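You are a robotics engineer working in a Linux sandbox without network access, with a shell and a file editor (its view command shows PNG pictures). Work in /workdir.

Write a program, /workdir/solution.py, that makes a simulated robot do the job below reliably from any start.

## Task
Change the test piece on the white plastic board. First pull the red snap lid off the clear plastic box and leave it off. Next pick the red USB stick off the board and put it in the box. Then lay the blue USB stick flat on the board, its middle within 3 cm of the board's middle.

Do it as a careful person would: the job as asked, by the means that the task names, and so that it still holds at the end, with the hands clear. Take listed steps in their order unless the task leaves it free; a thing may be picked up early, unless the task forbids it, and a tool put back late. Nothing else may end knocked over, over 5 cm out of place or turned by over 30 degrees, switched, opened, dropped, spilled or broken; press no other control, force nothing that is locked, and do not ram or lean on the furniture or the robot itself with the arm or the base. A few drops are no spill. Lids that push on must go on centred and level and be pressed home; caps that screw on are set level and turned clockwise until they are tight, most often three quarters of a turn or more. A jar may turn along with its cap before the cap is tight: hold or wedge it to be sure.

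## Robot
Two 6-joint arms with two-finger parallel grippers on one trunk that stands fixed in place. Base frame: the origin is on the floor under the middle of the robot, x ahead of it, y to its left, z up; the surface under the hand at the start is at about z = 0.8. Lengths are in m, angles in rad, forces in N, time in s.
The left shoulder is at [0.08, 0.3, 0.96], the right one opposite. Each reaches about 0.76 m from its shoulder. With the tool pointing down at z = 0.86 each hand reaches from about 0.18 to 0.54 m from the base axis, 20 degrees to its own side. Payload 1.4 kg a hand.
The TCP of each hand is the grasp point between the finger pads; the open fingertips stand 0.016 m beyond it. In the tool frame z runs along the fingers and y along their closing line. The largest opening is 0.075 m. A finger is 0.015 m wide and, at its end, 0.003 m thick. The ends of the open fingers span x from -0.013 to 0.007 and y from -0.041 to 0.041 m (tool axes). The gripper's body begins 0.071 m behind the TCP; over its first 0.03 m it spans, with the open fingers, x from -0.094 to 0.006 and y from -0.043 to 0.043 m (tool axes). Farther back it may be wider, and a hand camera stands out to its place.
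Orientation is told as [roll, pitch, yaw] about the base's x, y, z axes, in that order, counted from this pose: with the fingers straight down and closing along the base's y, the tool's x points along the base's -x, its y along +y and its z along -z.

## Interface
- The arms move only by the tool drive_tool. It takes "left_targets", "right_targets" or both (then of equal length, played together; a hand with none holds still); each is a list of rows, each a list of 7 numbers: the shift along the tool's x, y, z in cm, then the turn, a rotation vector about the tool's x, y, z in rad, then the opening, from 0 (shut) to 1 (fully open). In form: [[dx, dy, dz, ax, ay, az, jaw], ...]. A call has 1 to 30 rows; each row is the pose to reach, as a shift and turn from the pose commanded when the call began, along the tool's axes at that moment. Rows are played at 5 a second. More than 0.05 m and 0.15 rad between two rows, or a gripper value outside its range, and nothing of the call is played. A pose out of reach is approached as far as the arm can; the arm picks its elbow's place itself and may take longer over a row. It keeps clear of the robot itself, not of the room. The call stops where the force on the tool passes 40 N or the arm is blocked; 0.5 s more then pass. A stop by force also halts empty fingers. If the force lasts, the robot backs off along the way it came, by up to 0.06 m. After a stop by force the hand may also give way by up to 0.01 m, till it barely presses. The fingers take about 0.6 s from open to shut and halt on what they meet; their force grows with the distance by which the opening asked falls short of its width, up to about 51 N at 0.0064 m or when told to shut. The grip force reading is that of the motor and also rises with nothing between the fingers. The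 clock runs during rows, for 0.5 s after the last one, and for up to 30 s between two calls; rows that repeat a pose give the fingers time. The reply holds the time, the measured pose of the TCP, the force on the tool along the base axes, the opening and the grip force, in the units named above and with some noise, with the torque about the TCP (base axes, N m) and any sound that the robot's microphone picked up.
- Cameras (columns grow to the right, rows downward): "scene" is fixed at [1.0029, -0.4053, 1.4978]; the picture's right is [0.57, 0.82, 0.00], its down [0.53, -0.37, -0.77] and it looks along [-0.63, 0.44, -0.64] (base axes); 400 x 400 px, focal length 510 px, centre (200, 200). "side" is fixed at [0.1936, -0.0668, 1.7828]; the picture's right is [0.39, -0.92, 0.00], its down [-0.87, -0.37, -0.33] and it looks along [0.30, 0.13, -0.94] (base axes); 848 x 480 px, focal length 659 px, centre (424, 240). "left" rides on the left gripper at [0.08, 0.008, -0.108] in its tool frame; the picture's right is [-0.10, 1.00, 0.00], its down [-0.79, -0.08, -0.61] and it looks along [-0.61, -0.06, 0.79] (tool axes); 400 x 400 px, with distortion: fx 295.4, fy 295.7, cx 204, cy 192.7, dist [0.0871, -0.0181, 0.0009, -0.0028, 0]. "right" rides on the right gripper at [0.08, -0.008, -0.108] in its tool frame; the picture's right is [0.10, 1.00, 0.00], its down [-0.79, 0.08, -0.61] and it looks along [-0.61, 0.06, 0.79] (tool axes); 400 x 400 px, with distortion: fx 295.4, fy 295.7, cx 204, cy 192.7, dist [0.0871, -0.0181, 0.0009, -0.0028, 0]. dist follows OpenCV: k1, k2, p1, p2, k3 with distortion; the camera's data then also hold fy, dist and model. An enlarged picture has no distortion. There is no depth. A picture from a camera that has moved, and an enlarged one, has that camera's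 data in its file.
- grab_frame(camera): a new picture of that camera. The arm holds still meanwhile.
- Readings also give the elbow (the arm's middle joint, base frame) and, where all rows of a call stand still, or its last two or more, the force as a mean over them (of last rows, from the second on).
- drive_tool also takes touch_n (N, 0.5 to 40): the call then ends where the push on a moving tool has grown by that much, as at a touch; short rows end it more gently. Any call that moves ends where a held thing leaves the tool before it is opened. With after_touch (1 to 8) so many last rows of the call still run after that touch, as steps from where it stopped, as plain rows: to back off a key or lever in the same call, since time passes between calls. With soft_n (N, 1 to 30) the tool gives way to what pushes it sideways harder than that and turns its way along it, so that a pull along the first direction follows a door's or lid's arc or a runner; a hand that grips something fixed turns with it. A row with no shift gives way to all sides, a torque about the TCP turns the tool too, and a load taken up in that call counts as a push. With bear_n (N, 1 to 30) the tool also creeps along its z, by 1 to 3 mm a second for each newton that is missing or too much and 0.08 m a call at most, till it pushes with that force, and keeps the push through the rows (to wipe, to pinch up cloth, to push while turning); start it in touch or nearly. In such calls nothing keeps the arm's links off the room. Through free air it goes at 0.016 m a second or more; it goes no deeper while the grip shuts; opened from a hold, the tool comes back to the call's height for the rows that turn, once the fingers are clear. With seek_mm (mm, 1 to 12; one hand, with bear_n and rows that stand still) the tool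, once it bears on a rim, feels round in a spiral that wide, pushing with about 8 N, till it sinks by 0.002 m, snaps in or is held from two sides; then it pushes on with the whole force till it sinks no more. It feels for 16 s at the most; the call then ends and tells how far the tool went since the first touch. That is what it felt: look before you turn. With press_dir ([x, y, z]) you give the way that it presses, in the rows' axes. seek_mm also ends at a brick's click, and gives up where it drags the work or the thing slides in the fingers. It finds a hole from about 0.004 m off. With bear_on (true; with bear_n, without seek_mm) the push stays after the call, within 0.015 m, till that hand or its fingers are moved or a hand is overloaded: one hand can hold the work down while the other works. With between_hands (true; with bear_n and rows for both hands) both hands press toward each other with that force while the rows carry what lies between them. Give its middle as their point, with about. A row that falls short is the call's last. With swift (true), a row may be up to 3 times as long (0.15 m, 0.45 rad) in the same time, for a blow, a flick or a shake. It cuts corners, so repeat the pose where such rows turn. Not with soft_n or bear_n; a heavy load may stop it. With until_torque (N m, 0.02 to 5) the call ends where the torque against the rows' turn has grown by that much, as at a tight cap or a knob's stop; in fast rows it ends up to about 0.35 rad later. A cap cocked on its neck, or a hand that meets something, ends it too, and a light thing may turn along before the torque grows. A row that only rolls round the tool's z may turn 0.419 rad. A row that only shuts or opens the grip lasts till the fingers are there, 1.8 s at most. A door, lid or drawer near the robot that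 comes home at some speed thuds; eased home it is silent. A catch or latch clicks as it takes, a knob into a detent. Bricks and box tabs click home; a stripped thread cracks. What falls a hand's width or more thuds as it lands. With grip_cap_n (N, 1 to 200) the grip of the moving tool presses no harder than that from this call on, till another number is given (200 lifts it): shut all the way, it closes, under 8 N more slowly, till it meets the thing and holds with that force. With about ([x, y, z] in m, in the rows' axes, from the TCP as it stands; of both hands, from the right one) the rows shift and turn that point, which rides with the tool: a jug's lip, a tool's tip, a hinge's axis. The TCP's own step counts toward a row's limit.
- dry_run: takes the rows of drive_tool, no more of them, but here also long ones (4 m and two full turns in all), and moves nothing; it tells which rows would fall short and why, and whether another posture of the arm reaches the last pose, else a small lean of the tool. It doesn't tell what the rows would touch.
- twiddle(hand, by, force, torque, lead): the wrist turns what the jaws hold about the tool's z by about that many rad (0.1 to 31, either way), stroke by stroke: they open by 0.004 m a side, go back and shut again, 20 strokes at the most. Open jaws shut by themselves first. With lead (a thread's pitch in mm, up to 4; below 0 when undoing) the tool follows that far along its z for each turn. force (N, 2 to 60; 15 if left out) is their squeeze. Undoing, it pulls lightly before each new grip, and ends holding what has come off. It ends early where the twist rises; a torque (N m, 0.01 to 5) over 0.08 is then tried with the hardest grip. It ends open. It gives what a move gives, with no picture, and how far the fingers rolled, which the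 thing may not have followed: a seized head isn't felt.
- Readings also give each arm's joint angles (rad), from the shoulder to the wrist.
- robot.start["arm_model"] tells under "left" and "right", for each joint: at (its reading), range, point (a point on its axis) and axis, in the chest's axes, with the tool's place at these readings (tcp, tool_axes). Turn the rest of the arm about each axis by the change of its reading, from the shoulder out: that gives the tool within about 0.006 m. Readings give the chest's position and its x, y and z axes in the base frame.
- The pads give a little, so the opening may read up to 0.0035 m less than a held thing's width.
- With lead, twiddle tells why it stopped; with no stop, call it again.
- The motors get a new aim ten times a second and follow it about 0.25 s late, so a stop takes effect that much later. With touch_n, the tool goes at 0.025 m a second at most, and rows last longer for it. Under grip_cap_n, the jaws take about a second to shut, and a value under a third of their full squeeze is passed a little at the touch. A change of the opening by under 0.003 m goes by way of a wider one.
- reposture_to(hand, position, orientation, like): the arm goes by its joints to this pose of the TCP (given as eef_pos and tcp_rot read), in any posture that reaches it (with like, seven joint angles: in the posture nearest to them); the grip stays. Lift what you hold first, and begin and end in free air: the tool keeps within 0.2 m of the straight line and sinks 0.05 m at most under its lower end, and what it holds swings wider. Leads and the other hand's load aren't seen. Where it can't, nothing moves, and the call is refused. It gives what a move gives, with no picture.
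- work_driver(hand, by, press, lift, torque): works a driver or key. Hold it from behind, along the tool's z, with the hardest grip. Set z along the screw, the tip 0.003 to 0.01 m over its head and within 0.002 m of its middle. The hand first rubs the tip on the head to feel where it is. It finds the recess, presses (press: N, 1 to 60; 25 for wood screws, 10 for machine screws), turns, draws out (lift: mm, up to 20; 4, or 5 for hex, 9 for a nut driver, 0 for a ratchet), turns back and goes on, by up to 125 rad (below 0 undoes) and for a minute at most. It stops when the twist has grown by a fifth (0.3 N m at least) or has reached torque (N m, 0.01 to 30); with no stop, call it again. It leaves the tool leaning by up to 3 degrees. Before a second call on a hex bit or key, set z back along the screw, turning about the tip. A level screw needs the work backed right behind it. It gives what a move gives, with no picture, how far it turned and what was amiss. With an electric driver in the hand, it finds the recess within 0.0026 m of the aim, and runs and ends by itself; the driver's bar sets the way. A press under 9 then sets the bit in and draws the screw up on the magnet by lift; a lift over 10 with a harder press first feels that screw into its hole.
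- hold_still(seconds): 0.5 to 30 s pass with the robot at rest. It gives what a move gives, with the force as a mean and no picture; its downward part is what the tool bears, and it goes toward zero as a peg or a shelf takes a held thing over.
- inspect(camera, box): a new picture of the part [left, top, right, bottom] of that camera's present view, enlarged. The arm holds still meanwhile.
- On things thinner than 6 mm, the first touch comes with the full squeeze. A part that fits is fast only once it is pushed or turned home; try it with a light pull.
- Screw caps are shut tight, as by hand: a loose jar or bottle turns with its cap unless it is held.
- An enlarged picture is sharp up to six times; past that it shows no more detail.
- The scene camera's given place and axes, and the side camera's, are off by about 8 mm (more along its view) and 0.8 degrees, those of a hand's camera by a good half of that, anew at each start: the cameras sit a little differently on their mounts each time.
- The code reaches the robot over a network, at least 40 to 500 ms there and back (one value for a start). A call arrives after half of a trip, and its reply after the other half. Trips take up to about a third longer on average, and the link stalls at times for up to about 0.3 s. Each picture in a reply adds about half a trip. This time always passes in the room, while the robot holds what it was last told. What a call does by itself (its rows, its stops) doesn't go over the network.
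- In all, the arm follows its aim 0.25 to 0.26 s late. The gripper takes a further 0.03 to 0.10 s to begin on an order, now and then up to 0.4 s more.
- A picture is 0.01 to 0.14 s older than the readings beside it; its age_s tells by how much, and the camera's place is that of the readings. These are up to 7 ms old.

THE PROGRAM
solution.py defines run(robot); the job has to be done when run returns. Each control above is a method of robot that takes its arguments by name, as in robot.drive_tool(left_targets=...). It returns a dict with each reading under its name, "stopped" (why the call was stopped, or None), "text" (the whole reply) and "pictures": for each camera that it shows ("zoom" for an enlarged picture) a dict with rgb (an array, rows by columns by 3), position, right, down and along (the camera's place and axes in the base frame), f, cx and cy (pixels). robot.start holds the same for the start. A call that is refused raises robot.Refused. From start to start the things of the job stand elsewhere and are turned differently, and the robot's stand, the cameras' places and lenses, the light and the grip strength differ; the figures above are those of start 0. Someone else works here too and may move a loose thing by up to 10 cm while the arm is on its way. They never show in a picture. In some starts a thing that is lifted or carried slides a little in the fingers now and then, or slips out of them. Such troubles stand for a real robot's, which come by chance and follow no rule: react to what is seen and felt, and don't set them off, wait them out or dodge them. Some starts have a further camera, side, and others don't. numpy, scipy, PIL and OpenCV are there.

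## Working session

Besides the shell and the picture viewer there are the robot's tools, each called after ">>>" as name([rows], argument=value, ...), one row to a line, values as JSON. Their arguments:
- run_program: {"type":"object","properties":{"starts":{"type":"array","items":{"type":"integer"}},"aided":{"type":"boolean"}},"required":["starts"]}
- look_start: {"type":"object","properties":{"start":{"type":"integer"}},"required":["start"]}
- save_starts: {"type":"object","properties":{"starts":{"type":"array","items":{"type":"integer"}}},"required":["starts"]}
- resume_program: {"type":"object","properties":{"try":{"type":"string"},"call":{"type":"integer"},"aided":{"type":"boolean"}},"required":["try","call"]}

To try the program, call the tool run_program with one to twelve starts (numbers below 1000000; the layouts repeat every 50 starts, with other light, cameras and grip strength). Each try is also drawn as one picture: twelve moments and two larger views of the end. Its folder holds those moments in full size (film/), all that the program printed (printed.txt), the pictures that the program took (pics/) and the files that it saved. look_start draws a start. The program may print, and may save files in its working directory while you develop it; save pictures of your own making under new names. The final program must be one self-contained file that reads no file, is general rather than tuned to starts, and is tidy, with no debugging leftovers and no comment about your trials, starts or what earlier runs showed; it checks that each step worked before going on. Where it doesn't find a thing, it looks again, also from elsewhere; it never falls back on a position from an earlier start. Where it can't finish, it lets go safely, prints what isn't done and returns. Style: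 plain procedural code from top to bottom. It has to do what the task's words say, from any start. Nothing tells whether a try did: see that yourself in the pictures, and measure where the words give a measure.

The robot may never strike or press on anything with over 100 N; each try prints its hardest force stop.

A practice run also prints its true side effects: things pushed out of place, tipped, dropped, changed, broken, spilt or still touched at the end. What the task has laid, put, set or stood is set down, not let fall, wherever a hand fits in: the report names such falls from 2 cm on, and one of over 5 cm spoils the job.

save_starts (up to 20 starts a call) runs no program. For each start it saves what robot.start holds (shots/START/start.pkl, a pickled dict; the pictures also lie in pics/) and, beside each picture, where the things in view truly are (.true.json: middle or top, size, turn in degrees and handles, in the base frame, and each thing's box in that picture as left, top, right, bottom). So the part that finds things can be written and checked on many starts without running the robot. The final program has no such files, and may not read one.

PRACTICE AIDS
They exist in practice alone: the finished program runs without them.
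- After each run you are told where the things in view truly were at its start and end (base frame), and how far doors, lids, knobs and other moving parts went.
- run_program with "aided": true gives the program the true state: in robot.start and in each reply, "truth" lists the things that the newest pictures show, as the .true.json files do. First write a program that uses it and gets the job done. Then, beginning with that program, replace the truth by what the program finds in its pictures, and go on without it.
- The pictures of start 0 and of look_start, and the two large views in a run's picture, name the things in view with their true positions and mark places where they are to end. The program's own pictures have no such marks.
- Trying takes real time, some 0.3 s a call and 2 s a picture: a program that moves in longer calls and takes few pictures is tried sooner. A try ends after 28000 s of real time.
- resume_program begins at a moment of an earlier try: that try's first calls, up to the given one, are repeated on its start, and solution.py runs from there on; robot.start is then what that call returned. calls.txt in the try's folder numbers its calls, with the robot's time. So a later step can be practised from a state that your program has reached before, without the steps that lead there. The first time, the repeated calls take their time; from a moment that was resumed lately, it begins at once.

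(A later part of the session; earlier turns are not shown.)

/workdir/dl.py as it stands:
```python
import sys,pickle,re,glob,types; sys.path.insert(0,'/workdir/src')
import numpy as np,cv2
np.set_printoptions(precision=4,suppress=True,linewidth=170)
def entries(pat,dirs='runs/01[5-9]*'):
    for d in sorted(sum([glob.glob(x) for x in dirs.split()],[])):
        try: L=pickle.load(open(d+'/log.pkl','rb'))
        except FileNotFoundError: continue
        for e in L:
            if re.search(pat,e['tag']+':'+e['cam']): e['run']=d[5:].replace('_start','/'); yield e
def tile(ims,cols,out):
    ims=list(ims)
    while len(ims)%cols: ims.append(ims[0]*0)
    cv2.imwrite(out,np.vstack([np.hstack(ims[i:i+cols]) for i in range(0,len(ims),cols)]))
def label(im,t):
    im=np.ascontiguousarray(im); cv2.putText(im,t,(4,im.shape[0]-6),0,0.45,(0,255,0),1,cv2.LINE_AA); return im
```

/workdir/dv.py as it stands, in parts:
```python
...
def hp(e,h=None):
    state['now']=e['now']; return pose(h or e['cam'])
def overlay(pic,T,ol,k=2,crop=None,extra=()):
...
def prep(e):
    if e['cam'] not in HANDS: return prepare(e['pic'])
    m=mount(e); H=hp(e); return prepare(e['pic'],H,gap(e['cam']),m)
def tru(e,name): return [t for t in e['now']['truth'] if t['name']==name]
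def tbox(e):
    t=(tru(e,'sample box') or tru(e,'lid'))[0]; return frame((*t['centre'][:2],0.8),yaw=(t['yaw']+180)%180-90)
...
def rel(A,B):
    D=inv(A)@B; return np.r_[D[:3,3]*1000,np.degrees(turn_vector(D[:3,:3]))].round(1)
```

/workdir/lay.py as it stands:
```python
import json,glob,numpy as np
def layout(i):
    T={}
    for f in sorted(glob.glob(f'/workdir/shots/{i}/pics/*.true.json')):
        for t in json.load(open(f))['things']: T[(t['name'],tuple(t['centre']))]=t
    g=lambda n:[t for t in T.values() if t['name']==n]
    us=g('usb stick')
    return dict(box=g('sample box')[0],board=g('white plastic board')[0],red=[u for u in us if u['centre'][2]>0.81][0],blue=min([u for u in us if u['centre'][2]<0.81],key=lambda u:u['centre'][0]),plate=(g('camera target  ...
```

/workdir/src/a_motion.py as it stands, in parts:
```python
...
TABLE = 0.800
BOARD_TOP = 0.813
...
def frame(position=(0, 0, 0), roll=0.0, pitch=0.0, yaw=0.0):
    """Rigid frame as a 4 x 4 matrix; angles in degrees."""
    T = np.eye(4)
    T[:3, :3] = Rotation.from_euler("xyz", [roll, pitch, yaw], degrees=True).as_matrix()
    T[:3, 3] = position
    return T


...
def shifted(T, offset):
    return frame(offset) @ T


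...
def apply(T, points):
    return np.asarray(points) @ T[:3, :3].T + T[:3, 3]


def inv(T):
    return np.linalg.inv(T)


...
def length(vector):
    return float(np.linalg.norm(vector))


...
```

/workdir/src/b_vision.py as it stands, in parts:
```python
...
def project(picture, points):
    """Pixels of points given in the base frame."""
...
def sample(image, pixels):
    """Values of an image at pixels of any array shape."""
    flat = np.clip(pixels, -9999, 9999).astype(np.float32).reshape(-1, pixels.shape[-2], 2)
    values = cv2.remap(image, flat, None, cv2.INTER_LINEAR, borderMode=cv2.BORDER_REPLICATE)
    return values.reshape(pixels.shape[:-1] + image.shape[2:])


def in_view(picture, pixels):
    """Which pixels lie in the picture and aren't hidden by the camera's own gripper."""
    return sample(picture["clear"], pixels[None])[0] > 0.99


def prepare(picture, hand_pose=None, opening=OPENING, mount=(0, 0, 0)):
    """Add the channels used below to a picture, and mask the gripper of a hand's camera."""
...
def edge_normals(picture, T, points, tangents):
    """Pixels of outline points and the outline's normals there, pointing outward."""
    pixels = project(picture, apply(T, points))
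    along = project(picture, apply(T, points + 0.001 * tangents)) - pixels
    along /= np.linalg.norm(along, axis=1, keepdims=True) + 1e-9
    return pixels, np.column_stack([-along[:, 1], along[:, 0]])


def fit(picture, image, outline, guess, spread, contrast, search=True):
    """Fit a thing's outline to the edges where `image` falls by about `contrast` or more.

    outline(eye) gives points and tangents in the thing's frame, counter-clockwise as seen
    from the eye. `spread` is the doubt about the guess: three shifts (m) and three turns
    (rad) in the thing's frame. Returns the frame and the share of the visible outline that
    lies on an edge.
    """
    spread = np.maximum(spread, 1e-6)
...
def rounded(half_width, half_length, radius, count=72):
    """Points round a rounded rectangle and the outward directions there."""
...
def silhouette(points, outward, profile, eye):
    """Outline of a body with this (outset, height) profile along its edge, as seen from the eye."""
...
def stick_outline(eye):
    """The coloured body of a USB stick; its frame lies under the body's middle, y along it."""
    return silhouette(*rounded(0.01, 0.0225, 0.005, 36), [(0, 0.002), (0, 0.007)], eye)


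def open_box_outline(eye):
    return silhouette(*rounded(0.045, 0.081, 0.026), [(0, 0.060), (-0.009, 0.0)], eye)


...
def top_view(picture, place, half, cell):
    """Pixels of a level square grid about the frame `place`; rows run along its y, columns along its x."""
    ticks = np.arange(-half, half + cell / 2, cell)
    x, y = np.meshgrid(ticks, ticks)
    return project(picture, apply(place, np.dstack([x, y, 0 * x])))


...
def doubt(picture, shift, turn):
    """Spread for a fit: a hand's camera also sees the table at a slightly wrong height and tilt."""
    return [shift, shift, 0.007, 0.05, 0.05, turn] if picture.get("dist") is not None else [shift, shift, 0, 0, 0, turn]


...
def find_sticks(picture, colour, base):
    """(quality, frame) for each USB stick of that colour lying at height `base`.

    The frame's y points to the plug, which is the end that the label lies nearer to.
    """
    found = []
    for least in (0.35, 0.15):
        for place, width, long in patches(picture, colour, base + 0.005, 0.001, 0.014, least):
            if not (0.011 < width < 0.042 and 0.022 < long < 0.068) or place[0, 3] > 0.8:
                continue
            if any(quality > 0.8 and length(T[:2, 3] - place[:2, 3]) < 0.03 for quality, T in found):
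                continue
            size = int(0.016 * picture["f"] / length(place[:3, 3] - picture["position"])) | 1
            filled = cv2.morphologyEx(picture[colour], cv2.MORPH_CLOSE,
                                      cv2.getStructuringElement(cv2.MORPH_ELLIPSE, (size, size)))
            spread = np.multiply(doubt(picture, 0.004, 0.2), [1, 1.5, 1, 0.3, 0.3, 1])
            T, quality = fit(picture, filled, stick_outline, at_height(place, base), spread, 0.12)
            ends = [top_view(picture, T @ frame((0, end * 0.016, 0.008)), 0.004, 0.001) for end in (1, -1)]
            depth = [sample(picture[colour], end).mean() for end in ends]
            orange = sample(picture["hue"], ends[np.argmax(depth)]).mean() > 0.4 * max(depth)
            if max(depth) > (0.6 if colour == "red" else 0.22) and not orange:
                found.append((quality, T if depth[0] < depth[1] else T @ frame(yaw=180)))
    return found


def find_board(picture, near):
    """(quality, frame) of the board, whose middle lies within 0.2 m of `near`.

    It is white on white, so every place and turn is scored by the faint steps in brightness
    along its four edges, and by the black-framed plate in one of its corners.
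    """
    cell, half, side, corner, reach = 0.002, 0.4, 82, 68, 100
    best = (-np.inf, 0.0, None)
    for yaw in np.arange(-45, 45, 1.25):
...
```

```bash
cd /workdir && python - <<'E'
s=open('src/b_vision.py').read()
s=s.replace('''filled = cv2.morphologyEx(picture[colour], cv2.MORPH_CLOSE,''','''filled = cv2.morphologyEx(1 - np.exp(-picture[colour]), cv2.MORPH_CLOSE,''')
open('src/b_vision.py','w').write(s)
E
cat > t2.py <<'E'
from dv import *
import dv,sys
touch={('12','redR'):-.4,('12','red'):2.2,('12','blue'):-.3,('3','redR'):-1.2,('3','blue'):3.9,('35','redR'):1.3,('35','red'):3.7,('35','blue'):5.6,('8','red'):-1.2,('8','blue'):3}
E=[(e,prep(e)) for e in entries('^(red|redR|blue|blueR)_(hi|mid|lo|down)','runs/016*') if (e['run'][4:],e['tag'].split('_')[0]) in touch]
for a,b,r,lo,hi in [(0.01,0.0225,0.005,0.002,0.007),(0.0097,0.0215,0.005,0.002,0.007),(0.0097,0.0215,0.004,0.001,0.008)]:
    dv.stick_outline=lambda eye: silhouette(*rounded(a,b,r,36),[(0,lo),(0,hi)],eye)
    print(a,b,r,lo,hi); R={}
    for e,pic in E:
        c='red' if 'red' in e['tag'] else 'blue'; k=(e['run'][4:],e['tag'].split('_')[0])
        tr=[t for t in tru(e,'usb stick') if t['centre'][0]<0.62]
        if not tr: continue
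        H=hp(e); t=min(tr,key=lambda t:length(H[:2,3]-t['centre'][:2]))
        F=[f for f in find_sticks(pic,c,t['centre'][2]-0.0045) if length(f[1][:2,3]-t['centre'][:2])<0.05]
        if not F: R.setdefault(k,[]).append(None); continue
        q,T=max(F,key=lambda f:f[0])
        d=(apply(T,(0,0.006,0.0045))-t['centre'])*1000
        R.setdefault(k,[]).append(f"q{q:.2f} {d[0]:4.0f}{d[1]:4.0f} z{d[2]-touch[k]:3.0f}")
    for k,v in R.items(): print(k,v)
E
python t2.py
```

```text
0.01 0.0225 0.005 0.002 0.007
('12', 'redR') ['q0.84    1  -4 z -3', 'q0.83    1  -5 z -4', 'q0.80    0  -5 z -3', 'q0.76    0  -4 z -3']
('12', 'red') ['q0.88    3   3 z -3', 'q0.87    5   3 z -4', 'q0.85    7   2 z -6', 'q0.87    7   2 z -5']
('12', 'blue') ['q1.00   -1   6 z -4', 'q0.93   -1   7 z -4', 'q0.96   -0   7 z -3', 'q0.93   -0   8 z -4']
('3', 'redR') ['q0.85    1  -8 z -2', 'q0.80    1  -8 z -4', 'q0.80    2  -6 z -2', 'q0.85    2  -7 z -3']
('3', 'blue') ['q1.00    7  10 z -6', 'q0.87    3   8 z -5', 'q0.89    1   7 z -5', 'q0.89   -0   8 z -5']
('35', 'redR') ['q0.86    6   2 z -3', 'q0.80    5   1 z -3', 'q0.76    6   1 z -6', 'q0.76    5   1 z -5']
('35', 'red') ['q0.86   10  -3 z -2', 'q0.83    8  -1 z -4', 'q0.74    8   0 z -5', 'q0.76    8   1 z -6']
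('35', 'blue') ['q0.89    6 -15 z -9', 'q0.89    3 -15 z -8', 'q0.85    3 -14 z -6', 'q0.80    2 -15 z -6']
('8', 'red') ['q0.78   -2  -6 z -3', 'q0.80   -1  -2 z -5', 'q0.83   -1   1 z -4', 'q0.80    0   4 z -4']
('8', 'blue') ['q0.89  -10 -20 z -4', 'q0.85   -9 -17 z -3', 'q0.87   -7 -14 z -2', 'q0.80   -6 -14 z -3']
0.0097 0.0215 0.005 0.002 0.007
('12', 'redR') ['q0.84    1  -2 z  2', 'q0.80    1  -1 z  1', 'q0.80    1  -1 z  1', 'q0.74    1  -1 z -1']
('12', 'red') ['q0.82   -1   3 z  2', 'q0.85    1   3 z -1', 'q0.80    2   2 z -1', 'q0.85    2   2 z -2']
('12', 'blue') ['q1.00   -1   3 z  1', 'q0.93   -0   2 z  1', 'q0.93    0   3 z  1', 'q0.91    0   4 z -1']
('3', 'redR') ['q0.86    0  -6 z  3', 'q0.78    1  -4 z  1', 'q0.78    1  -3 z  1', 'q0.80    2  -3 z -0']
('3', 'blue') ['q1.00    7   9 z -2', 'q0.87    3   5 z -1', 'q0.89    1   3 z -1', 'q0.89    0   4 z -2']
('35', 'redR') ['q0.86    4   2 z  1', 'q0.80    2   0 z  1', 'q0.76    3   0 z -3', 'q0.80    1  -0 z -2']
('35', 'red') ['q0.83    8  -3 z  2', 'q0.78    6  -0 z -2', 'q0.76    4   1 z -1', 'q0.76    4   1 z -3']
('35', 'blue') ['q0.91    6 -12 z -5', 'q0.89    3 -11 z -4', 'q0.85    3 -10 z -3', 'q0.83    2 -12 z -4']
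('8', 'red') ['q0.79   -3  -8 z  2', 'q0.80   -3  -5 z  0', 'q0.83   -3  -2 z -1', 'q0.80   -2   1 z -2']
('8', 'blue') ['q0.87  -10 -15 z  3', 'q0.85   -9 -13 z  2', 'q0.83   -7 -10 z  1', 'q0.83   -6 -12 z -1']
0.0097 0.0215 0.004 0.001 0.008
('12', 'redR') ['q0.87    1  -1 z  1', 'q0.85    1  -4 z -2', 'q0.78    1  -4 z -2', 'q0.80    1  -3 z -3']
('12', 'red') ['q0.91   -1   3 z  1', 'q0.87    5   3 z -4', 'q0.87    6   2 z -4', 'q0.87    8   2 z -5']
('12', 'blue') ['q1.00   -1   3 z  0', 'q0.91   -0   5 z -3', 'q0.91   -0   6 z -3', 'q0.93    0   6 z -3']
('3', 'redR') ['q0.88    0  -5 z  1', 'q0.85    1  -6 z -1', 'q0.80    2  -5 z -1', 'q0.83    2  -5 z -2']
('3', 'blue') ['q1.00    7   8 z -3', 'q0.93    3   8 z -5', 'q0.91    1   6 z -4', 'q0.93   -0   7 z -5']
('35', 'redR') ['q0.94    2   2 z  2', 'q0.85    4   1 z -2', 'q0.83    5   1 z -3', 'q0.83    4   1 z -3']
('35', 'red') ['q0.86    8  -3 z  1', 'q0.80    7  -1 z -1', 'q0.80    6   1 z -2', 'q0.83    7   1 z -4']
('35', 'blue') ['q0.91    6 -12 z -6', 'q0.89    3 -10 z -6', 'q0.89    3 -10 z -4', 'q0.87    2 -11 z -5']
('8', 'red') ['q0.87   -4  -8 z  1', 'q0.80   -2  -2 z -3', 'q0.85   -1   0 z -4', 'q0.80   -1   3 z -4']
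('8', 'blue') ['q0.93  -10 -18 z -1', 'q0.89   -9 -14 z -1', 'q0.89   -7 -11 z -1', 'q0.85   -6 -10 z -2']
```

```bash
cd /workdir && sed -i 's/rounded(0.01, 0.0225, 0.005, 36)/rounded(0.0097, 0.0215, 0.005, 36)/' src/b_vision.py && cat > t.py <<'E'
from dv import *
ims=[]
for e in entries('^(redput_hi|redput_lo|box_left|redput_after):','runs/016*'):
    ims.append(label(e['pic']['rgb'][:,:,::-1].copy(),e['run']+e['tag']))
tile(ims,4,'v/a.png')
ims=[]
for e in entries('^(survey[23]):','runs/016*'):
    pic=prep(e); c=project(pic,tbox(e)[:3,3]+(0,0,0.03)) if tru(e,'sample box') else (200,200)
    im=cv2.getRectSubPix(e['pic']['rgb'][:,:,::-1].copy(),(133,133),tuple(map(float,c)))
    ims.append(label(cv2.resize(im,(400,400),interpolation=cv2.INTER_CUBIC),e['run']+e['tag']+e['cam']))
tile(ims,4,'v/b.png')
E
python t.py
```

```text
(no output)
```

View /workdir/v/a.png

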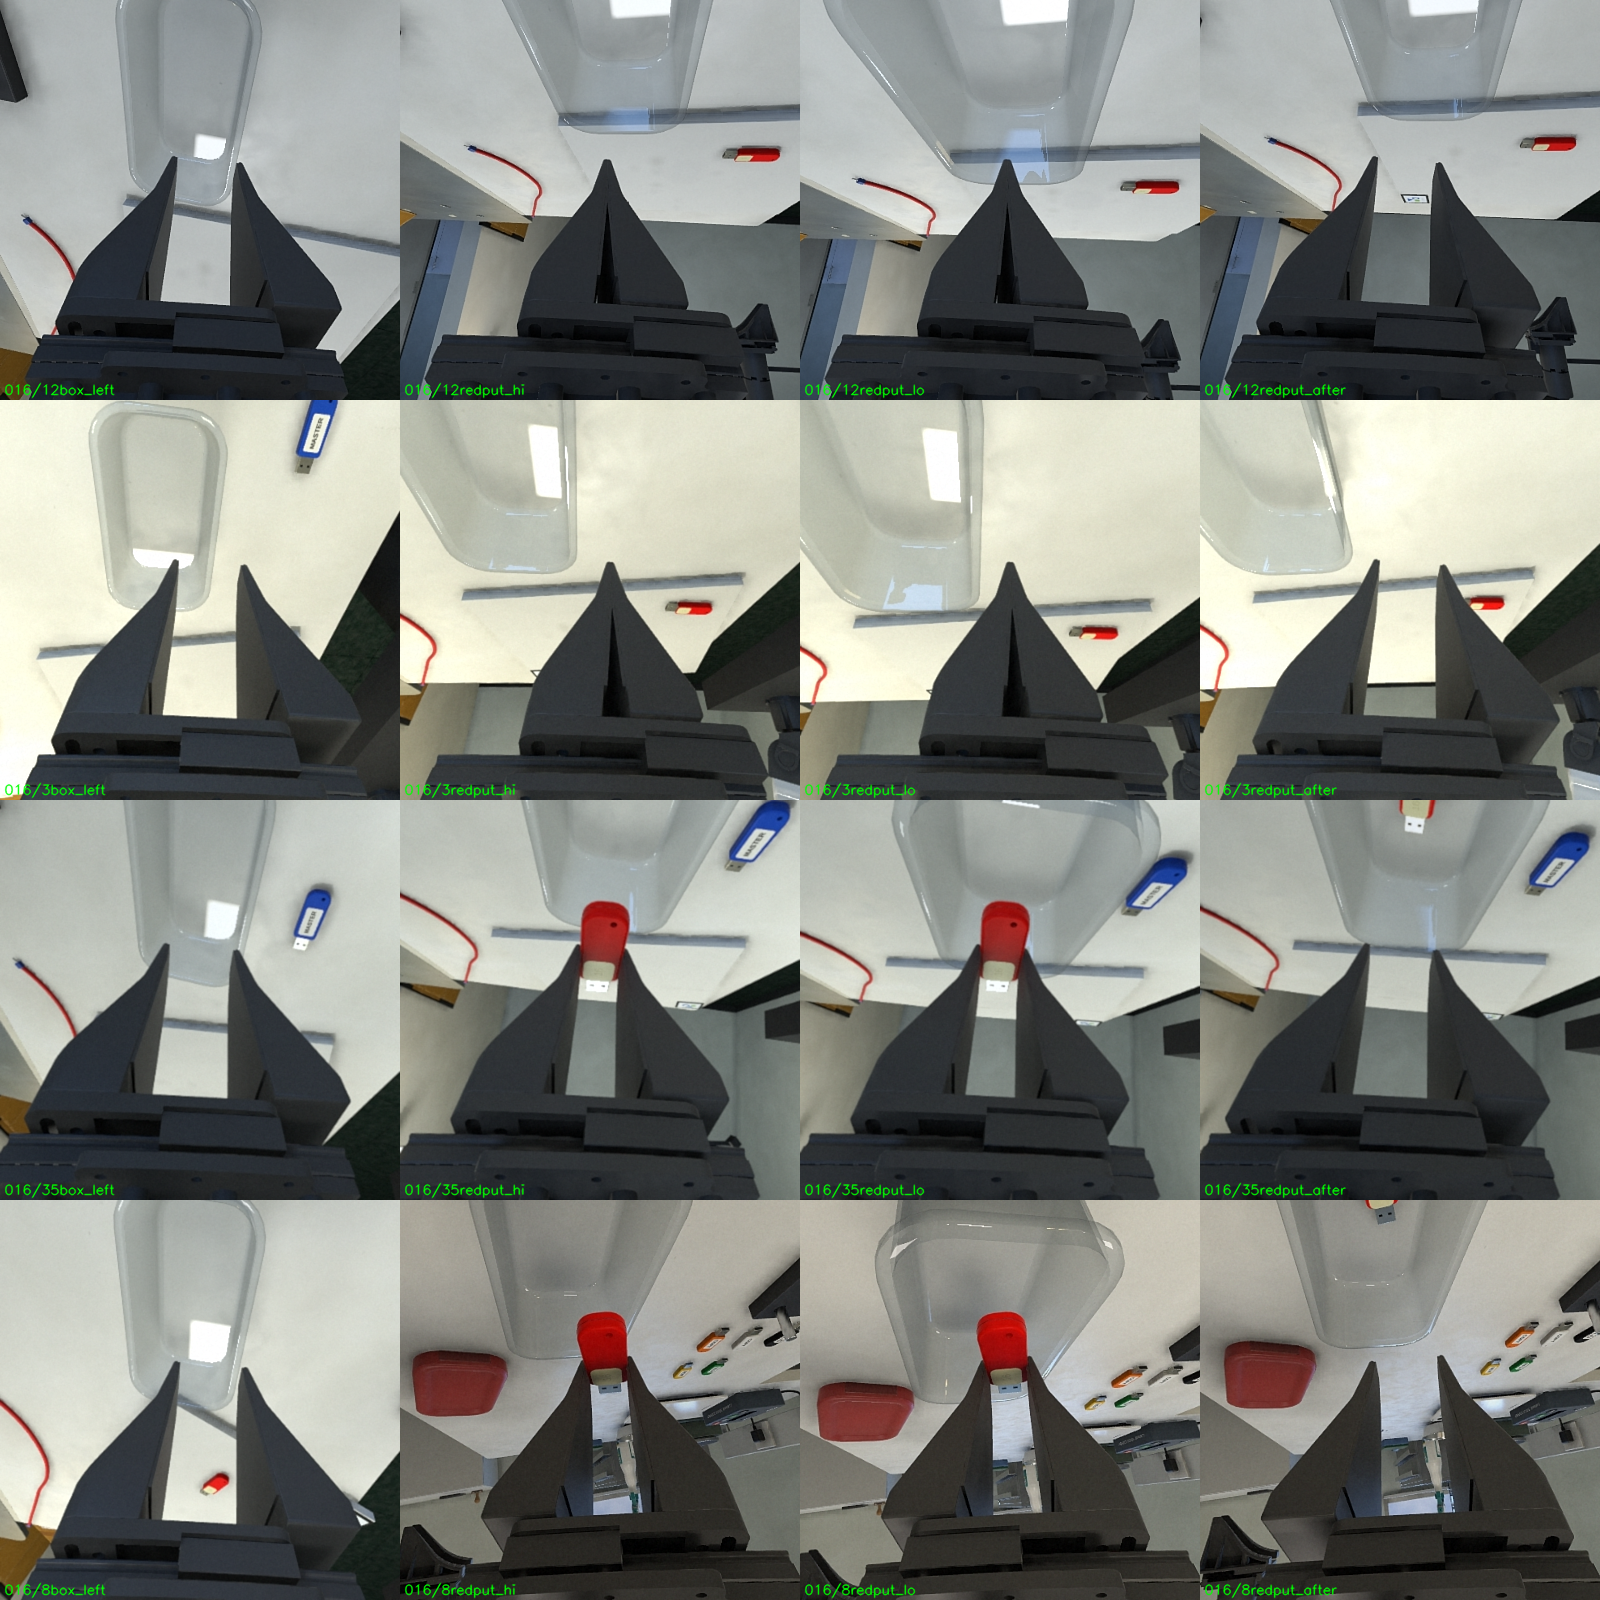

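View /workdir/v/b.png

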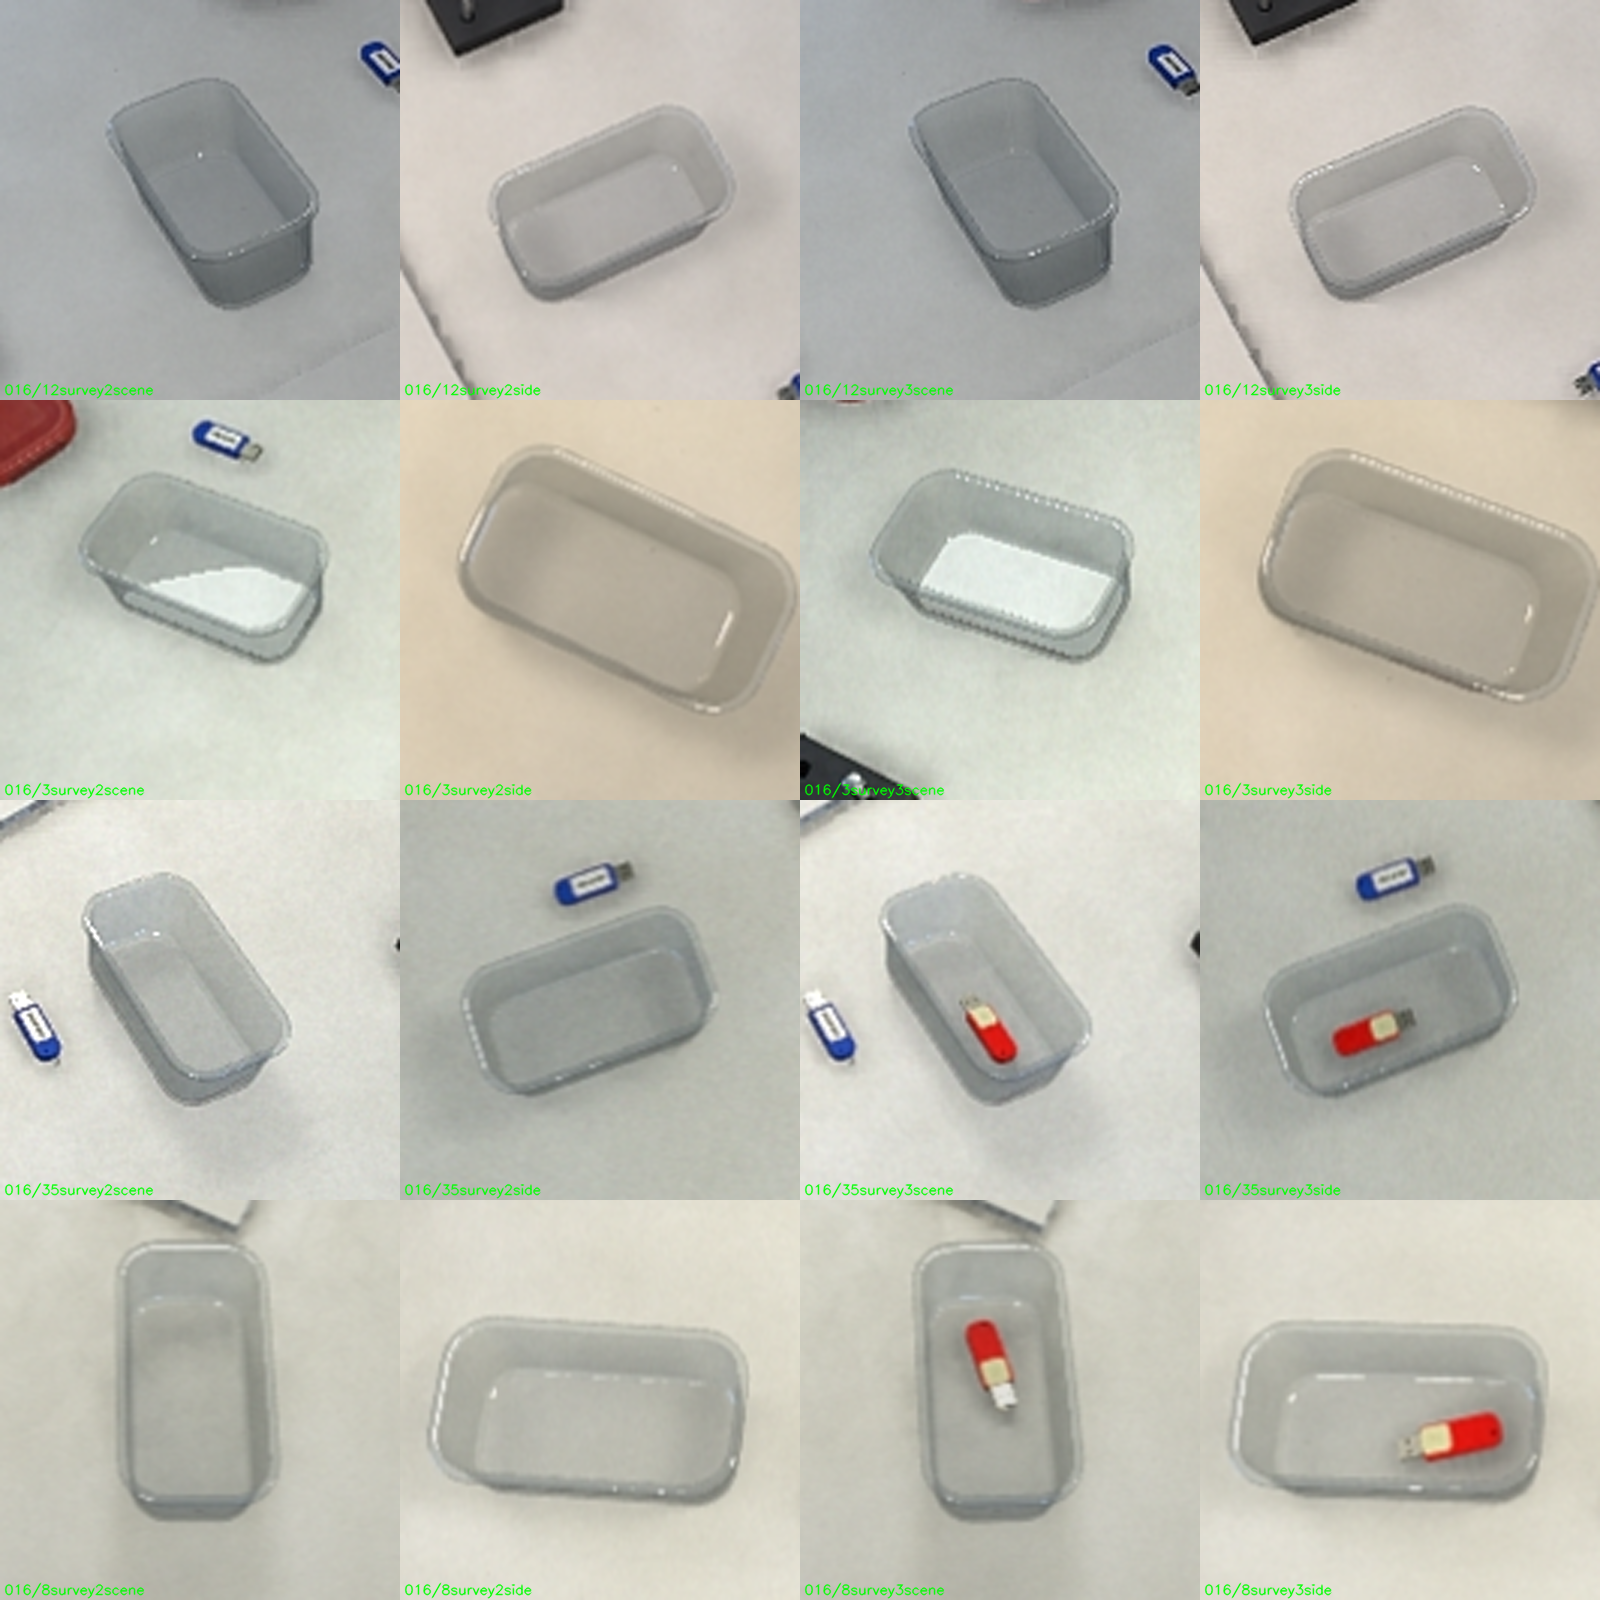

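```bash
cd /workdir && python - <<'E'
s=open('src/b_vision.py').read()
a=s.index('def find_board(')
s=s[:a]+'''def find_open_box(picture, near):
    """[(quality, frame)] of the clear box, which shows a little darker than the table, close to the frame `near`."""
    plain = (picture["red"] < 0.25) & (picture["blue"] < 0.3) & (picture["light"] > -1.0)
    picture = dict(picture, clear=picture["clear"] * cv2.erode(plain.astype(np.float32), np.ones((5, 5))))
    shade = -picture["light"]
    best = (0.2, None)
    shifts = np.arange(-0.132, 0.133, 0.006)
    grid = np.array([(x, y, 0) for x in shifts for y in shifts])
    for yaw in range(-90, 90, 6):
        guess = frame((*near[:2, 3], TABLE), yaw=yaw)
        points, tangents = open_box_outline(apply(inv(guess), picture["position"]))
        points, normals = points[::2], edge_normals(picture, guess, points[::2], tangents[::2])[1]
        pixels = project(picture, apply(guess, points) + grid[:, None])
        step = normals * 0.005 * picture["f"] / length(guess[:3, 3] - picture["position"])
        fall = np.tanh((sample(shade, pixels - step) - sample(shade, pixels + step)) / 0.06)
        score = (fall * sample(picture["clear"], pixels - step) * sample(picture["clear"], pixels + step)).mean(1)
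        if score.max() > best[0]:
            best = (score.max(), shifted(guess, grid[score.argmax()]))
    if best[1] is None:
        return []
    T, quality = fit(picture, shade, open_box_outline, best[1], doubt(picture, 0.006, 0.08), 0.05)
    return [(quality * min(1.0, share_in_view(picture, T, open_box_outline) / 0.4), T)]


def find_board(picture, near):
    """[(quality, frame)] of the board, whose middle lies within 0.2 m of the frame `near`.

    It is white on white, so every place and turn is scored by the faint steps in brightness
    along its four edges, and by the black-framed plate in one of its corners.
    """
    cell, side, corner, reach = 0.002, 82, 68, 100

    def window(image, dx, dy):
        x, y = len(image) // 2 + dx, len(image) // 2 + dy
        return image[y - reach:y + reach + 1, x - reach:x + reach + 1]

    def along(image, axis, count):
        return cv2.blur(image.astype(np.float32), (1, count) if axis else (count, 1))

    best = (-np.inf, None)
    for yaw in np.arange(-45, 45, 1.25):
        place = frame((*near[:2, 3], BOARD_TOP), yaw=yaw)
        pixels = top_view(picture, place, 0.4, cell)
        light = sample(picture["light"], pixels)
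        shown = cv2.erode(sample(picture["clear"], pixels), np.ones((5, 5))) > 0.99
        support, bars = [0, 0], []
        for axis in (0, 1):
            smooth = along(light, axis, 9)
            at = {k: np.roll(smooth, -k, axis) for k in (-12, -4, -1, 1, 4, 12)}
            fall = at[-1] - at[1] - 0.25 * (at[-4] - at[4])
            for end in (-1, 1):
                step = np.tanh(end * fall / 0.012) * shown * (at[-4 * end] > -0.7)
                step *= np.where(step < 0, 0.5, np.where(at[12 * end] > -0.8, 1.0, 0.35))
                support[axis] += window(along(step, axis, 2 * side), end * side * axis, end * side * (1 - axis))
                dark = np.minimum((np.roll(light, 3 * end, axis) - light) / 0.4, 1) * shown
                bars.append(np.roll(along(dark, axis, 21), -12 * end, axis))
        plate = cv2.dilate(np.maximum(np.min(bars, 0), 0), np.ones((5, 5)))
        plate = np.max([window(plate, dx, dy) for dx in (-corner, corner) for dy in (-corner, corner)], 0)
        score = support[0] + support[1] + plate
        row, column = np.unravel_index(score.argmax(), score.shape)
        if score[row, column] > best[0]:
            quality = float(min(support[0][row, column], support[1][row, column]) + 0.5 * plate[row, column])
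            best = (score[row, column], (quality, place @ frame(((column - reach) * cell, (row - reach) * cell, 0))))
    return [best[1]]
'''
s=s.replace('''def fit(picture, image''','''def share_in_view(picture, T, outline):
    points = outline(apply(inv(T), picture["position"]))[0]
    return float(in_view(picture, project(picture, apply(T, points))).mean())


def fit(picture, image''')
open('src/b_vision.py','w').write(s)
E
cat > t.py <<'E'
from dv import *
from lay import layout
import time,os,sys
ids=sorted(map(int,os.listdir('shots')))
cam=sys.argv[1]; out=[]; allq=[]
for i in ids:
    s=pickle.load(open(f'shots/{i}/start.pkl','rb')); L=layout(i)
    pic=prepare(s['pictures'][cam])
    F=find_sticks(pic,'red',BOARD_TOP); F=[f for f in F if length(f[1][:2,3]-L['red']['centre'][:2])<0.06]
    if not F: continue
    T=max(F,key=lambda f:f[0])[1]
    q,B=find_board(pic,T)[0]
    e=B[:2,3]-L['board']['centre'][:2]
    r=1000*(e-(apply(T,(0,0.007,0))[:2]-L['red']['centre'][:2])); out.append(length(r)); allq.append(q)
    if length(r)>7: print(i,cam,f'q={q:.2f}',(1000*e).round(),r.round(),f'qs={max(f[0] for f in F):.2f}')
print(np.percentile(out,[50,80,90]),np.sort(allq)[:12].round(2))
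E
cat > t2.py <<'E'
from dv import *
import time
for e in entries('^(redput_hi|redput_lo|box_left|redput_after|survey[234]|overview):','runs/016*'):
    pic=prep(e)
    if not tru(e,'sample box'): continue
    B=tbox(e); t0=time.time(); F=find_open_box(pic,shifted(B,(0.06,-0.05,0)))
    print(e['run'],e['tag'],e['cam'],[(round(q,2),round(share_in_view(pic,T,open_box_outline),2),rel(B,T).round().tolist()) for q,T in F],f'{time.time()-t0:.1f}')
E
export OMP_NUM_THREADS=1; (python t.py scene > o1.txt & python t.py side > o2.txt; wait); cat o1.txt o2.txt; python t2.py
```

```text
0 scene q=1.07 [  6. -17.] [ -1. -27.] qs=1.00
10 scene q=0.82 [-9. -5.] [-9. -2.] qs=1.00
13 scene q=1.25 [-8. -4.] [ 2. -9.] qs=0.85
15 scene q=0.94 [-22.   7.] [-7. -4.] qs=0.80
21 scene q=0.75 [-4. -9.] [-7. -6.] qs=0.98
29 scene q=0.71 [11.  1.] [15. -3.] qs=1.00
33 scene q=1.08 [-20. -11.] [10. -4.] qs=0.96
35 scene q=0.76 [-16.  29.] [-1. 14.] qs=0.78
40 scene q=0.89 [-30. -10.] [ 9. -7.] qs=1.00
50 scene q=1.04 [ -7. -16.] [  4. -14.] qs=1.00
52 scene q=0.83 [  4. -12.] [ 4. -7.] qs=0.93
100 scene q=1.19 [ -8. -13.] [  4. -28.] qs=1.00
[3.1949 5.603  9.1157] [0.27 0.42 0.51 0.55 0.61 0.62 0.7  0.71 0.71 0.73 0.73 0.75]
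29 side q=1.05 [-16.   1.] [-7. -3.] qs=0.87
[2.463  3.4871 3.6741] [0.74 0.81 0.91 0.95 1.01 1.03 1.05 1.1  1.15 1.16 1.2  1.23]
016/12 box_left right [(0.76, 0.81, [-4.0, 12.0, 4.0, -0.0, 4.0, -0.0])] 0.3
016/12 survey2 scene [(1.0, 1.0, [-12.0, 0.0, 0.0, 0.0, -0.0, -1.0])] 0.2
016/12 survey2 side [(0.89, 1.0, [-10.0, -1.0, -0.0, 0.0, -0.0, 0.0])] 0.3
016/12 redput_hi right [(0.87, 0.48, [-38.0, 16.0, 5.0, 2.0, 3.0, -88.0])] 0.3
016/12 redput_lo right [(0.27, 0.81, [-28.0, 68.0, -10.0, 2.0, -4.0, -76.0])] 0.3
016/12 redput_after right [(0.87, 0.48, [-38.0, 22.0, 4.0, 4.0, 4.0, -88.0])] 0.3
016/12 survey3 scene [(1.0, 1.0, [-13.0, -0.0, 0.0, 0.0, -0.0, -1.0])] 0.3
016/12 survey3 side [(0.87, 1.0, [-10.0, -1.0, -0.0, 0.0, -0.0, 0.0])] 0.3
016/12 survey4 scene [(1.0, 1.0, [-13.0, -0.0, 0.0, -0.0, -0.0, -1.0])] 0.3
016/12 survey4 side [(0.89, 1.0, [-10.0, -1.0, -0.0, 0.0, -0.0, 0.0])] 0.2
016/12 overview left [(0.68, 0.6, [31.0, 11.0, 2.0, -1.0, -5.0, 50.0])] 0.3
016/12 overview left [] 0.2
016/12 overview right [(1.0, 0.53, [-1.0, 7.0, -2.0, -3.0, 5.0, -3.0])] 0.2
016/3 box_left right [(0.88, 0.9, [3.0, 16.0, -6.0, 3.0, 2.0, -2.0])] 0.3
016/3 survey2 scene [(1.0, 1.0, [-23.0, -5.0, 0.0, 0.0, -0.0, -1.0])] 0.2
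016/3 survey2 side [(0.74, 1.0, [9.0, -5.0, -0.0, 0.0, 0.0, 3.0])] 0.3
016/3 redput_hi right [(0.66, 0.84, [10.0, 61.0, -3.0, 3.0, -4.0, -2.0])] 0.3
016/3 redput_lo right [(0.74, 0.58, [10.0, 37.0, 4.0, -1.0, -9.0, -2.0])] 0.3
016/3 redput_after right [(0.68, 0.63, [18.0, 68.0, -5.0, 2.0, -7.0, -3.0])] 0.3
016/3 survey3 scene [(0.98, 1.0, [-22.0, -3.0, 0.0, -0.0, -0.0, -1.0])] 0.3
016/3 survey3 side [(0.63, 1.0, [10.0, -5.0, -0.0, 0.0, -0.0, 0.0])] 0.3
016/3 survey4 scene [(0.97, 1.0, [-23.0, -3.0, 0.0, 0.0, -0.0, -1.0])] 0.3
016/3 survey4 side [(0.65, 1.0, [10.0, -5.0, -0.0, 0.0, -0.0, -0.0])] 0.3
016/3 overview left [(0.62, 0.56, [23.0, -1.0, -5.0, 4.0, -3.0, 39.0])] 0.3
016/3 overview left [] 0.2
016/3 overview right [(1.0, 0.5, [28.0, 7.0, 11.0, 1.0, -4.0, -2.0])] 0.3
016/35 box_left right [(1.0, 0.61, [5.0, -7.0, 3.0, -2.0, -2.0, -0.0])] 0.4
016/35 survey2 scene [(1.0, 1.0, [-11.0, 12.0, -0.0, -0.0, 0.0, 0.0])] 0.3
016/35 survey2 side [(0.71, 1.0, [4.0, -9.0, -0.0, 0.0, 0.0, -0.0])] 0.3
016/35 redput_hi right [(0.89, 0.71, [-5.0, 4.0, -2.0, -2.0, 9.0, -1.0])] 0.4
016/35 redput_lo right [(0.87, 0.71, [2.0, -1.0, -3.0, -2.0, -1.0, -0.0])] 0.4
016/35 redput_after right [(0.84, 0.69, [-1.0, 6.0, -3.0, -2.0, 4.0, -1.0])] 0.4
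016/35 survey3 scene [(0.98, 1.0, [-11.0, 13.0, -0.0, -0.0, 0.0, 0.0])] 0.3
016/35 survey3 side [(0.77, 1.0, [4.0, -7.0, -0.0, 0.0, 0.0, -0.0])] 0.3
016/35 survey4 scene [(0.97, 1.0, [-11.0, 13.0, -0.0, -0.0, 0.0, 0.0])] 0.3
016/35 survey4 side [(0.77, 1.0, [4.0, -5.0, -0.0, -0.0, 0.0, -0.0])] 0.3
016/35 overview left [(1.0, 0.82, [1.0, -10.0, -3.0, 1.0, 2.0, -2.0])] 0.3
016/35 overview left [] 0.3
016/35 overview right [(0.97, 0.55, [10.0, -8.0, -9.0, 0.0, 1.0, 2.0])] 0.3
016/8 box_left right [(0.81, 0.9, [-3.0, 11.0, -5.0, -1.0, 8.0, 1.0])] 0.4
016/8 survey2 scene [(0.56, 1.0, [-4.0, 10.0, -0.0, -0.0, 0.0, -3.0])] 0.3
016/8 survey2 side [(0.9, 1.0, [10.0, 1.0, -0.0, 0.0, 0.0, -0.0])] 0.3
016/8 redput_hi left [(0.26, 1.0, [-67.0, -166.0, -2.0, -0.0, 4.0, -23.0])] 0.4
016/8 redput_lo left [(0.43, 0.89, [-23.0, -103.0, -10.0, 5.0, 3.0, 10.0])] 0.4
016/8 redput_after left [(0.96, 0.77, [2.0, -28.0, 3.0, -3.0, 1.0, -2.0])] 0.4
016/8 survey3 scene [(0.5, 1.0, [-5.0, 10.0, -0.0, -0.0, 0.0, -2.0])] 0.3
016/8 survey3 side [(0.9, 1.0, [11.0, -0.0, -0.0, -0.0, 0.0, 0.0])] 0.3
016/8 survey4 scene [(0.45, 1.0, [-6.0, 10.0, -0.0, -0.0, 0.0, -2.0])] 0.3
016/8 survey4 side [(0.9, 1.0, [11.0, -0.0, -0.0, -0.0, 0.0, -0.0])] 0.3
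016/8 overview left [(1.0, 0.68, [4.0, -26.0, 11.0, -3.0, 1.0, 0.0])] 0.4
016/8 overview left [] 0.3
016/8 overview right [(0.93, 0.74, [1.0, 11.0, -4.0, 1.0, 2.0, 2.0])] 0.4
```

```bash
cd /workdir && python - <<'E'
s=open('src/b_vision.py').read()
a=s.index('def find_open_box('); b=s.index('def find_board(')
s=s[:a]+'''def find_open_box(picture, near, reach, turn):
    """[(quality, frame)] of the clear box within `reach` (m) and `turn` (degrees) of the frame `near`.

    It shows a little darker than the table; coloured and black things are left out.
    """
    plain = (picture["red"] < 0.25) & (picture["blue"] < 0.3) & (picture["light"] > -1.0)
    picture = dict(picture, clear=picture["clear"] * cv2.erode(plain.astype(np.float32), np.ones((5, 5))))
    points, outward = rounded(0.043, 0.079, 0.024, 36)
    top, out = np.insert(points, 2, 0.06, 1), np.insert(outward, 2, 0, 1)
    bottom = top - 0.007 * out - (0, 0, 0.058)
    shifts = np.arange(-reach, reach + 0.001, 0.005)
    grid = np.array([[(x, y, 0)] for x in shifts for y in shifts])
    best = (0.2, None)
    for yaw in np.arange(-turn, turn + 1, 5):
        guess = near @ frame(yaw=yaw)
        eye = apply(inv(guess), picture["position"]) - grid
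        facing = ((eye - top) * out).sum(2) > 0.12 * (eye - top)[:, :, 2]
        edge = np.where(facing[:, :, None], bottom, top) + grid
        inner, outer = (project(picture, apply(guess, edge + step * out)) for step in (-0.004, 0.006))
        shown = sample(picture["clear"], inner) * sample(picture["clear"], outer)
        rise = np.tanh((sample(picture["light"], outer) - sample(picture["light"], inner)) / 0.08)
        score = (shown * (rise - 0.2)).sum(1) / (shown.sum(1) + 0.3 * len(points))
        if score.max() > best[0]:
            best = (score.max(), guess @ frame(grid[score.argmax(), 0]))
    if best[1] is None:
        return []
    T = fit(picture, -picture["light"], open_box_outline, best[1], doubt(picture, 0.005, 0.06), 0.06)[0]
    return [(float(best[0] / 0.55), T)]


'''+s[b:]
s=s.replace('''            fall = at[-1] - at[1] - 0.25 * (at[-4] - at[4])
            for end in (-1, 1):
                step = np.tanh(end * fall / 0.012) * shown * (at[-4 * end] > -0.7)
''','''            for end in (-1, 1):
                fall = at[-end] - at[end] - 0.25 * np.maximum(at[-4 * end] - at[4 * end], 0)
                step = np.tanh(fall / 0.012) * shown * (at[-4 * end] > -0.7)
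''')
open('src/b_vision.py','w').write(s)
E
cat > t2.py <<'E'
from dv import *
import time
ims=[]
for e in entries('^(redput_hi|redput_lo|box_left|redput_after|survey[23]|overview):','runs/016*'):
    pic=prep(e)
    if not tru(e,'sample box'): continue
    B=tbox(e); t0=time.time(); F=find_open_box(pic,shifted(B,(0.06,-0.05,0)),0.13,30)
    print(e['run'],e['tag'],e['cam'],[(round(q,2),round(share_in_view(pic,T,open_box_outline),2),rel(B,T).round().tolist()) for q,T in F],f'{time.time()-t0:.1f}')
    if F and e['tag'] in ('box_left','redput_lo','redput_hi'): ims.append(label(overlay(pic,F[0][1],open_box_outline,1),e['run']+e['tag']))
tile(ims,4,'v/a.png')
E
export OMP_NUM_THREADS=1; (python t.py scene > o1.txt & python t2.py > o2.txt; wait); cat o1.txt o2.txt
```

```text
10 scene q=0.75 [-9. -5.] [-9. -2.] qs=1.00
13 scene q=1.02 [-8. -4.] [ 2. -9.] qs=0.85
15 scene q=0.83 [-21.   5.] [-7. -6.] qs=0.80
21 scene q=0.69 [-4. -9.] [-7. -6.] qs=0.98
33 scene q=1.07 [-23. -10.] [ 7. -3.] qs=0.96
40 scene q=0.73 [-32.  -9.] [ 7. -7.] qs=1.00
52 scene q=0.81 [  4. -12.] [ 4. -7.] qs=0.93
57 scene q=1.11 [  0. -18.] [-1.  7.] qs=1.00
100 scene q=0.54 [-12.  25.] [ 0. 10.] qs=1.00
[3.0303 5.3001 7.5784] [0.27 0.4  0.42 0.49 0.53 0.54 0.54 0.55 0.56 0.59 0.6  0.69]
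016/12 box_left right [(0.71, 0.73, [-1.0, -3.0, -5.0, -0.0, 7.0, -1.0])] 0.6
016/12 survey2 scene [(1.09, 1.0, [-12.0, 0.0, 0.0, -0.0, -0.0, -0.0])] 0.5
016/12 survey2 side [(1.07, 1.0, [-10.0, -1.0, -0.0, 0.0, -0.0, 0.0])] 0.5
016/12 redput_hi right [(0.89, 0.63, [1.0, 2.0, 0.0, 0.0, -0.0, 0.0])] 0.5
016/12 redput_lo right [(0.93, 0.69, [0.0, 4.0, 1.0, 0.0, 0.0, 0.0])] 0.5
016/12 redput_after right [(0.84, 0.56, [4.0, 6.0, -8.0, 0.0, -1.0, 0.0])] 0.5
016/12 survey3 scene [(1.07, 1.0, [-13.0, -0.0, 0.0, -0.0, -0.0, -1.0])] 0.4
016/12 survey3 side [(1.06, 1.0, [-10.0, -1.0, -0.0, 0.0, -0.0, 0.0])] 0.5
016/12 overview left [(0.85, 0.44, [-7.0, -5.0, -5.0, -0.0, 4.0, -3.0])] 0.5
016/12 overview left [] 0.4
016/12 overview right [(0.9, 0.55, [1.0, 7.0, -4.0, -2.0, 4.0, -2.0])] 0.5
016/3 box_left right [(0.9, 0.85, [10.0, 10.0, 5.0, 2.0, -4.0, -2.0])] 0.5
016/3 survey2 scene [(1.06, 1.0, [-23.0, -5.0, 0.0, 0.0, -0.0, -1.0])] 0.5
016/3 survey2 side [(1.07, 1.0, [9.0, -5.0, -0.0, 0.0, 0.0, 3.0])] 0.5
016/3 redput_hi right [(0.74, 0.69, [11.0, 26.0, -6.0, 2.0, -6.0, -2.0])] 0.5
016/3 redput_lo right [(0.6, 0.63, [26.0, 50.0, -0.0, -1.0, 2.0, 22.0])] 0.5
016/3 redput_after right [(0.67, 0.58, [15.0, 58.0, 6.0, -4.0, -8.0, -5.0])] 0.5
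016/3 survey3 scene [(1.06, 1.0, [-22.0, -4.0, 0.0, -0.0, -0.0, -1.0])] 0.5
016/3 survey3 side [(1.09, 1.0, [10.0, -5.0, -0.0, 0.0, -0.0, 0.0])] 0.5
016/3 overview left [(0.85, 0.4, [-8.0, -12.0, -1.0, -1.0, 2.0, -2.0])] 0.5
016/3 overview left [] 0.4
016/3 overview right [(0.65, 0.48, [29.0, 8.0, 10.0, 1.0, -5.0, -2.0])] 0.5
016/35 box_left right [(0.88, 0.63, [5.0, -7.0, 3.0, -2.0, -2.0, -1.0])] 0.5
016/35 survey2 scene [(1.09, 1.0, [-11.0, 12.0, -0.0, -0.0, 0.0, 0.0])] 0.4
016/35 survey2 side [(1.09, 1.0, [4.0, -10.0, -0.0, 0.0, 0.0, -0.0])] 0.5
016/35 redput_hi right [(0.69, 0.74, [6.0, 23.0, -3.0, -2.0, -6.0, -0.0])] 0.5
016/35 redput_lo right [(0.84, 0.71, [2.0, -1.0, -3.0, -2.0, -1.0, -0.0])] 0.5
016/35 redput_after right [(0.79, 0.69, [-2.0, 6.0, -3.0, -2.0, 5.0, -1.0])] 0.5
016/35 survey3 scene [(1.1, 1.0, [-11.0, 13.0, -0.0, -0.0, -0.0, 0.0])] 0.4
016/35 survey3 side [(1.03, 1.0, [4.0, -6.0, -0.0, -0.0, -0.0, -0.0])] 0.4
016/35 overview left [(1.01, 0.84, [-0.0, -9.0, -2.0, 1.0, 2.0, -2.0])] 0.5
016/35 overview left [] 0.4
016/35 overview right [(0.93, 0.55, [9.0, -8.0, -8.0, 0.0, 1.0, 2.0])] 0.5
016/8 box_left right [(0.75, 0.84, [-1.0, 9.0, -6.0, 0.0, 7.0, 1.0])] 0.6
016/8 survey2 scene [(0.97, 1.0, [-5.0, 10.0, -0.0, -0.0, 0.0, -4.0])] 0.5
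016/8 survey2 side [(0.99, 1.0, [10.0, 0.0, -0.0, 0.0, 0.0, -0.0])] 0.5
016/8 redput_hi left [(0.66, 0.79, [0.0, -30.0, 2.0, -3.0, 0.0, -2.0])] 0.6
016/8 redput_lo left [(0.59, 0.69, [-0.0, -1.0, 4.0, -4.0, 3.0, -2.0])] 0.6
016/8 redput_after left [(0.83, 0.79, [1.0, -44.0, -5.0, -6.0, -0.0, -1.0])] 0.6
016/8 survey3 scene [(0.86, 1.0, [-6.0, 10.0, -0.0, -0.0, 0.0, -2.0])] 0.5
016/8 survey3 side [(1.06, 1.0, [11.0, -0.0, -0.0, -0.0, 0.0, 0.0])] 0.5
016/8 overview left [(0.97, 0.68, [6.0, -27.0, 9.0, -2.0, -1.0, 1.0])] 0.5
016/8 overview left [] 0.4
016/8 overview right [(0.95, 0.74, [1.0, 11.0, -4.0, 0.0, 2.0, 1.0])] 0.5
```

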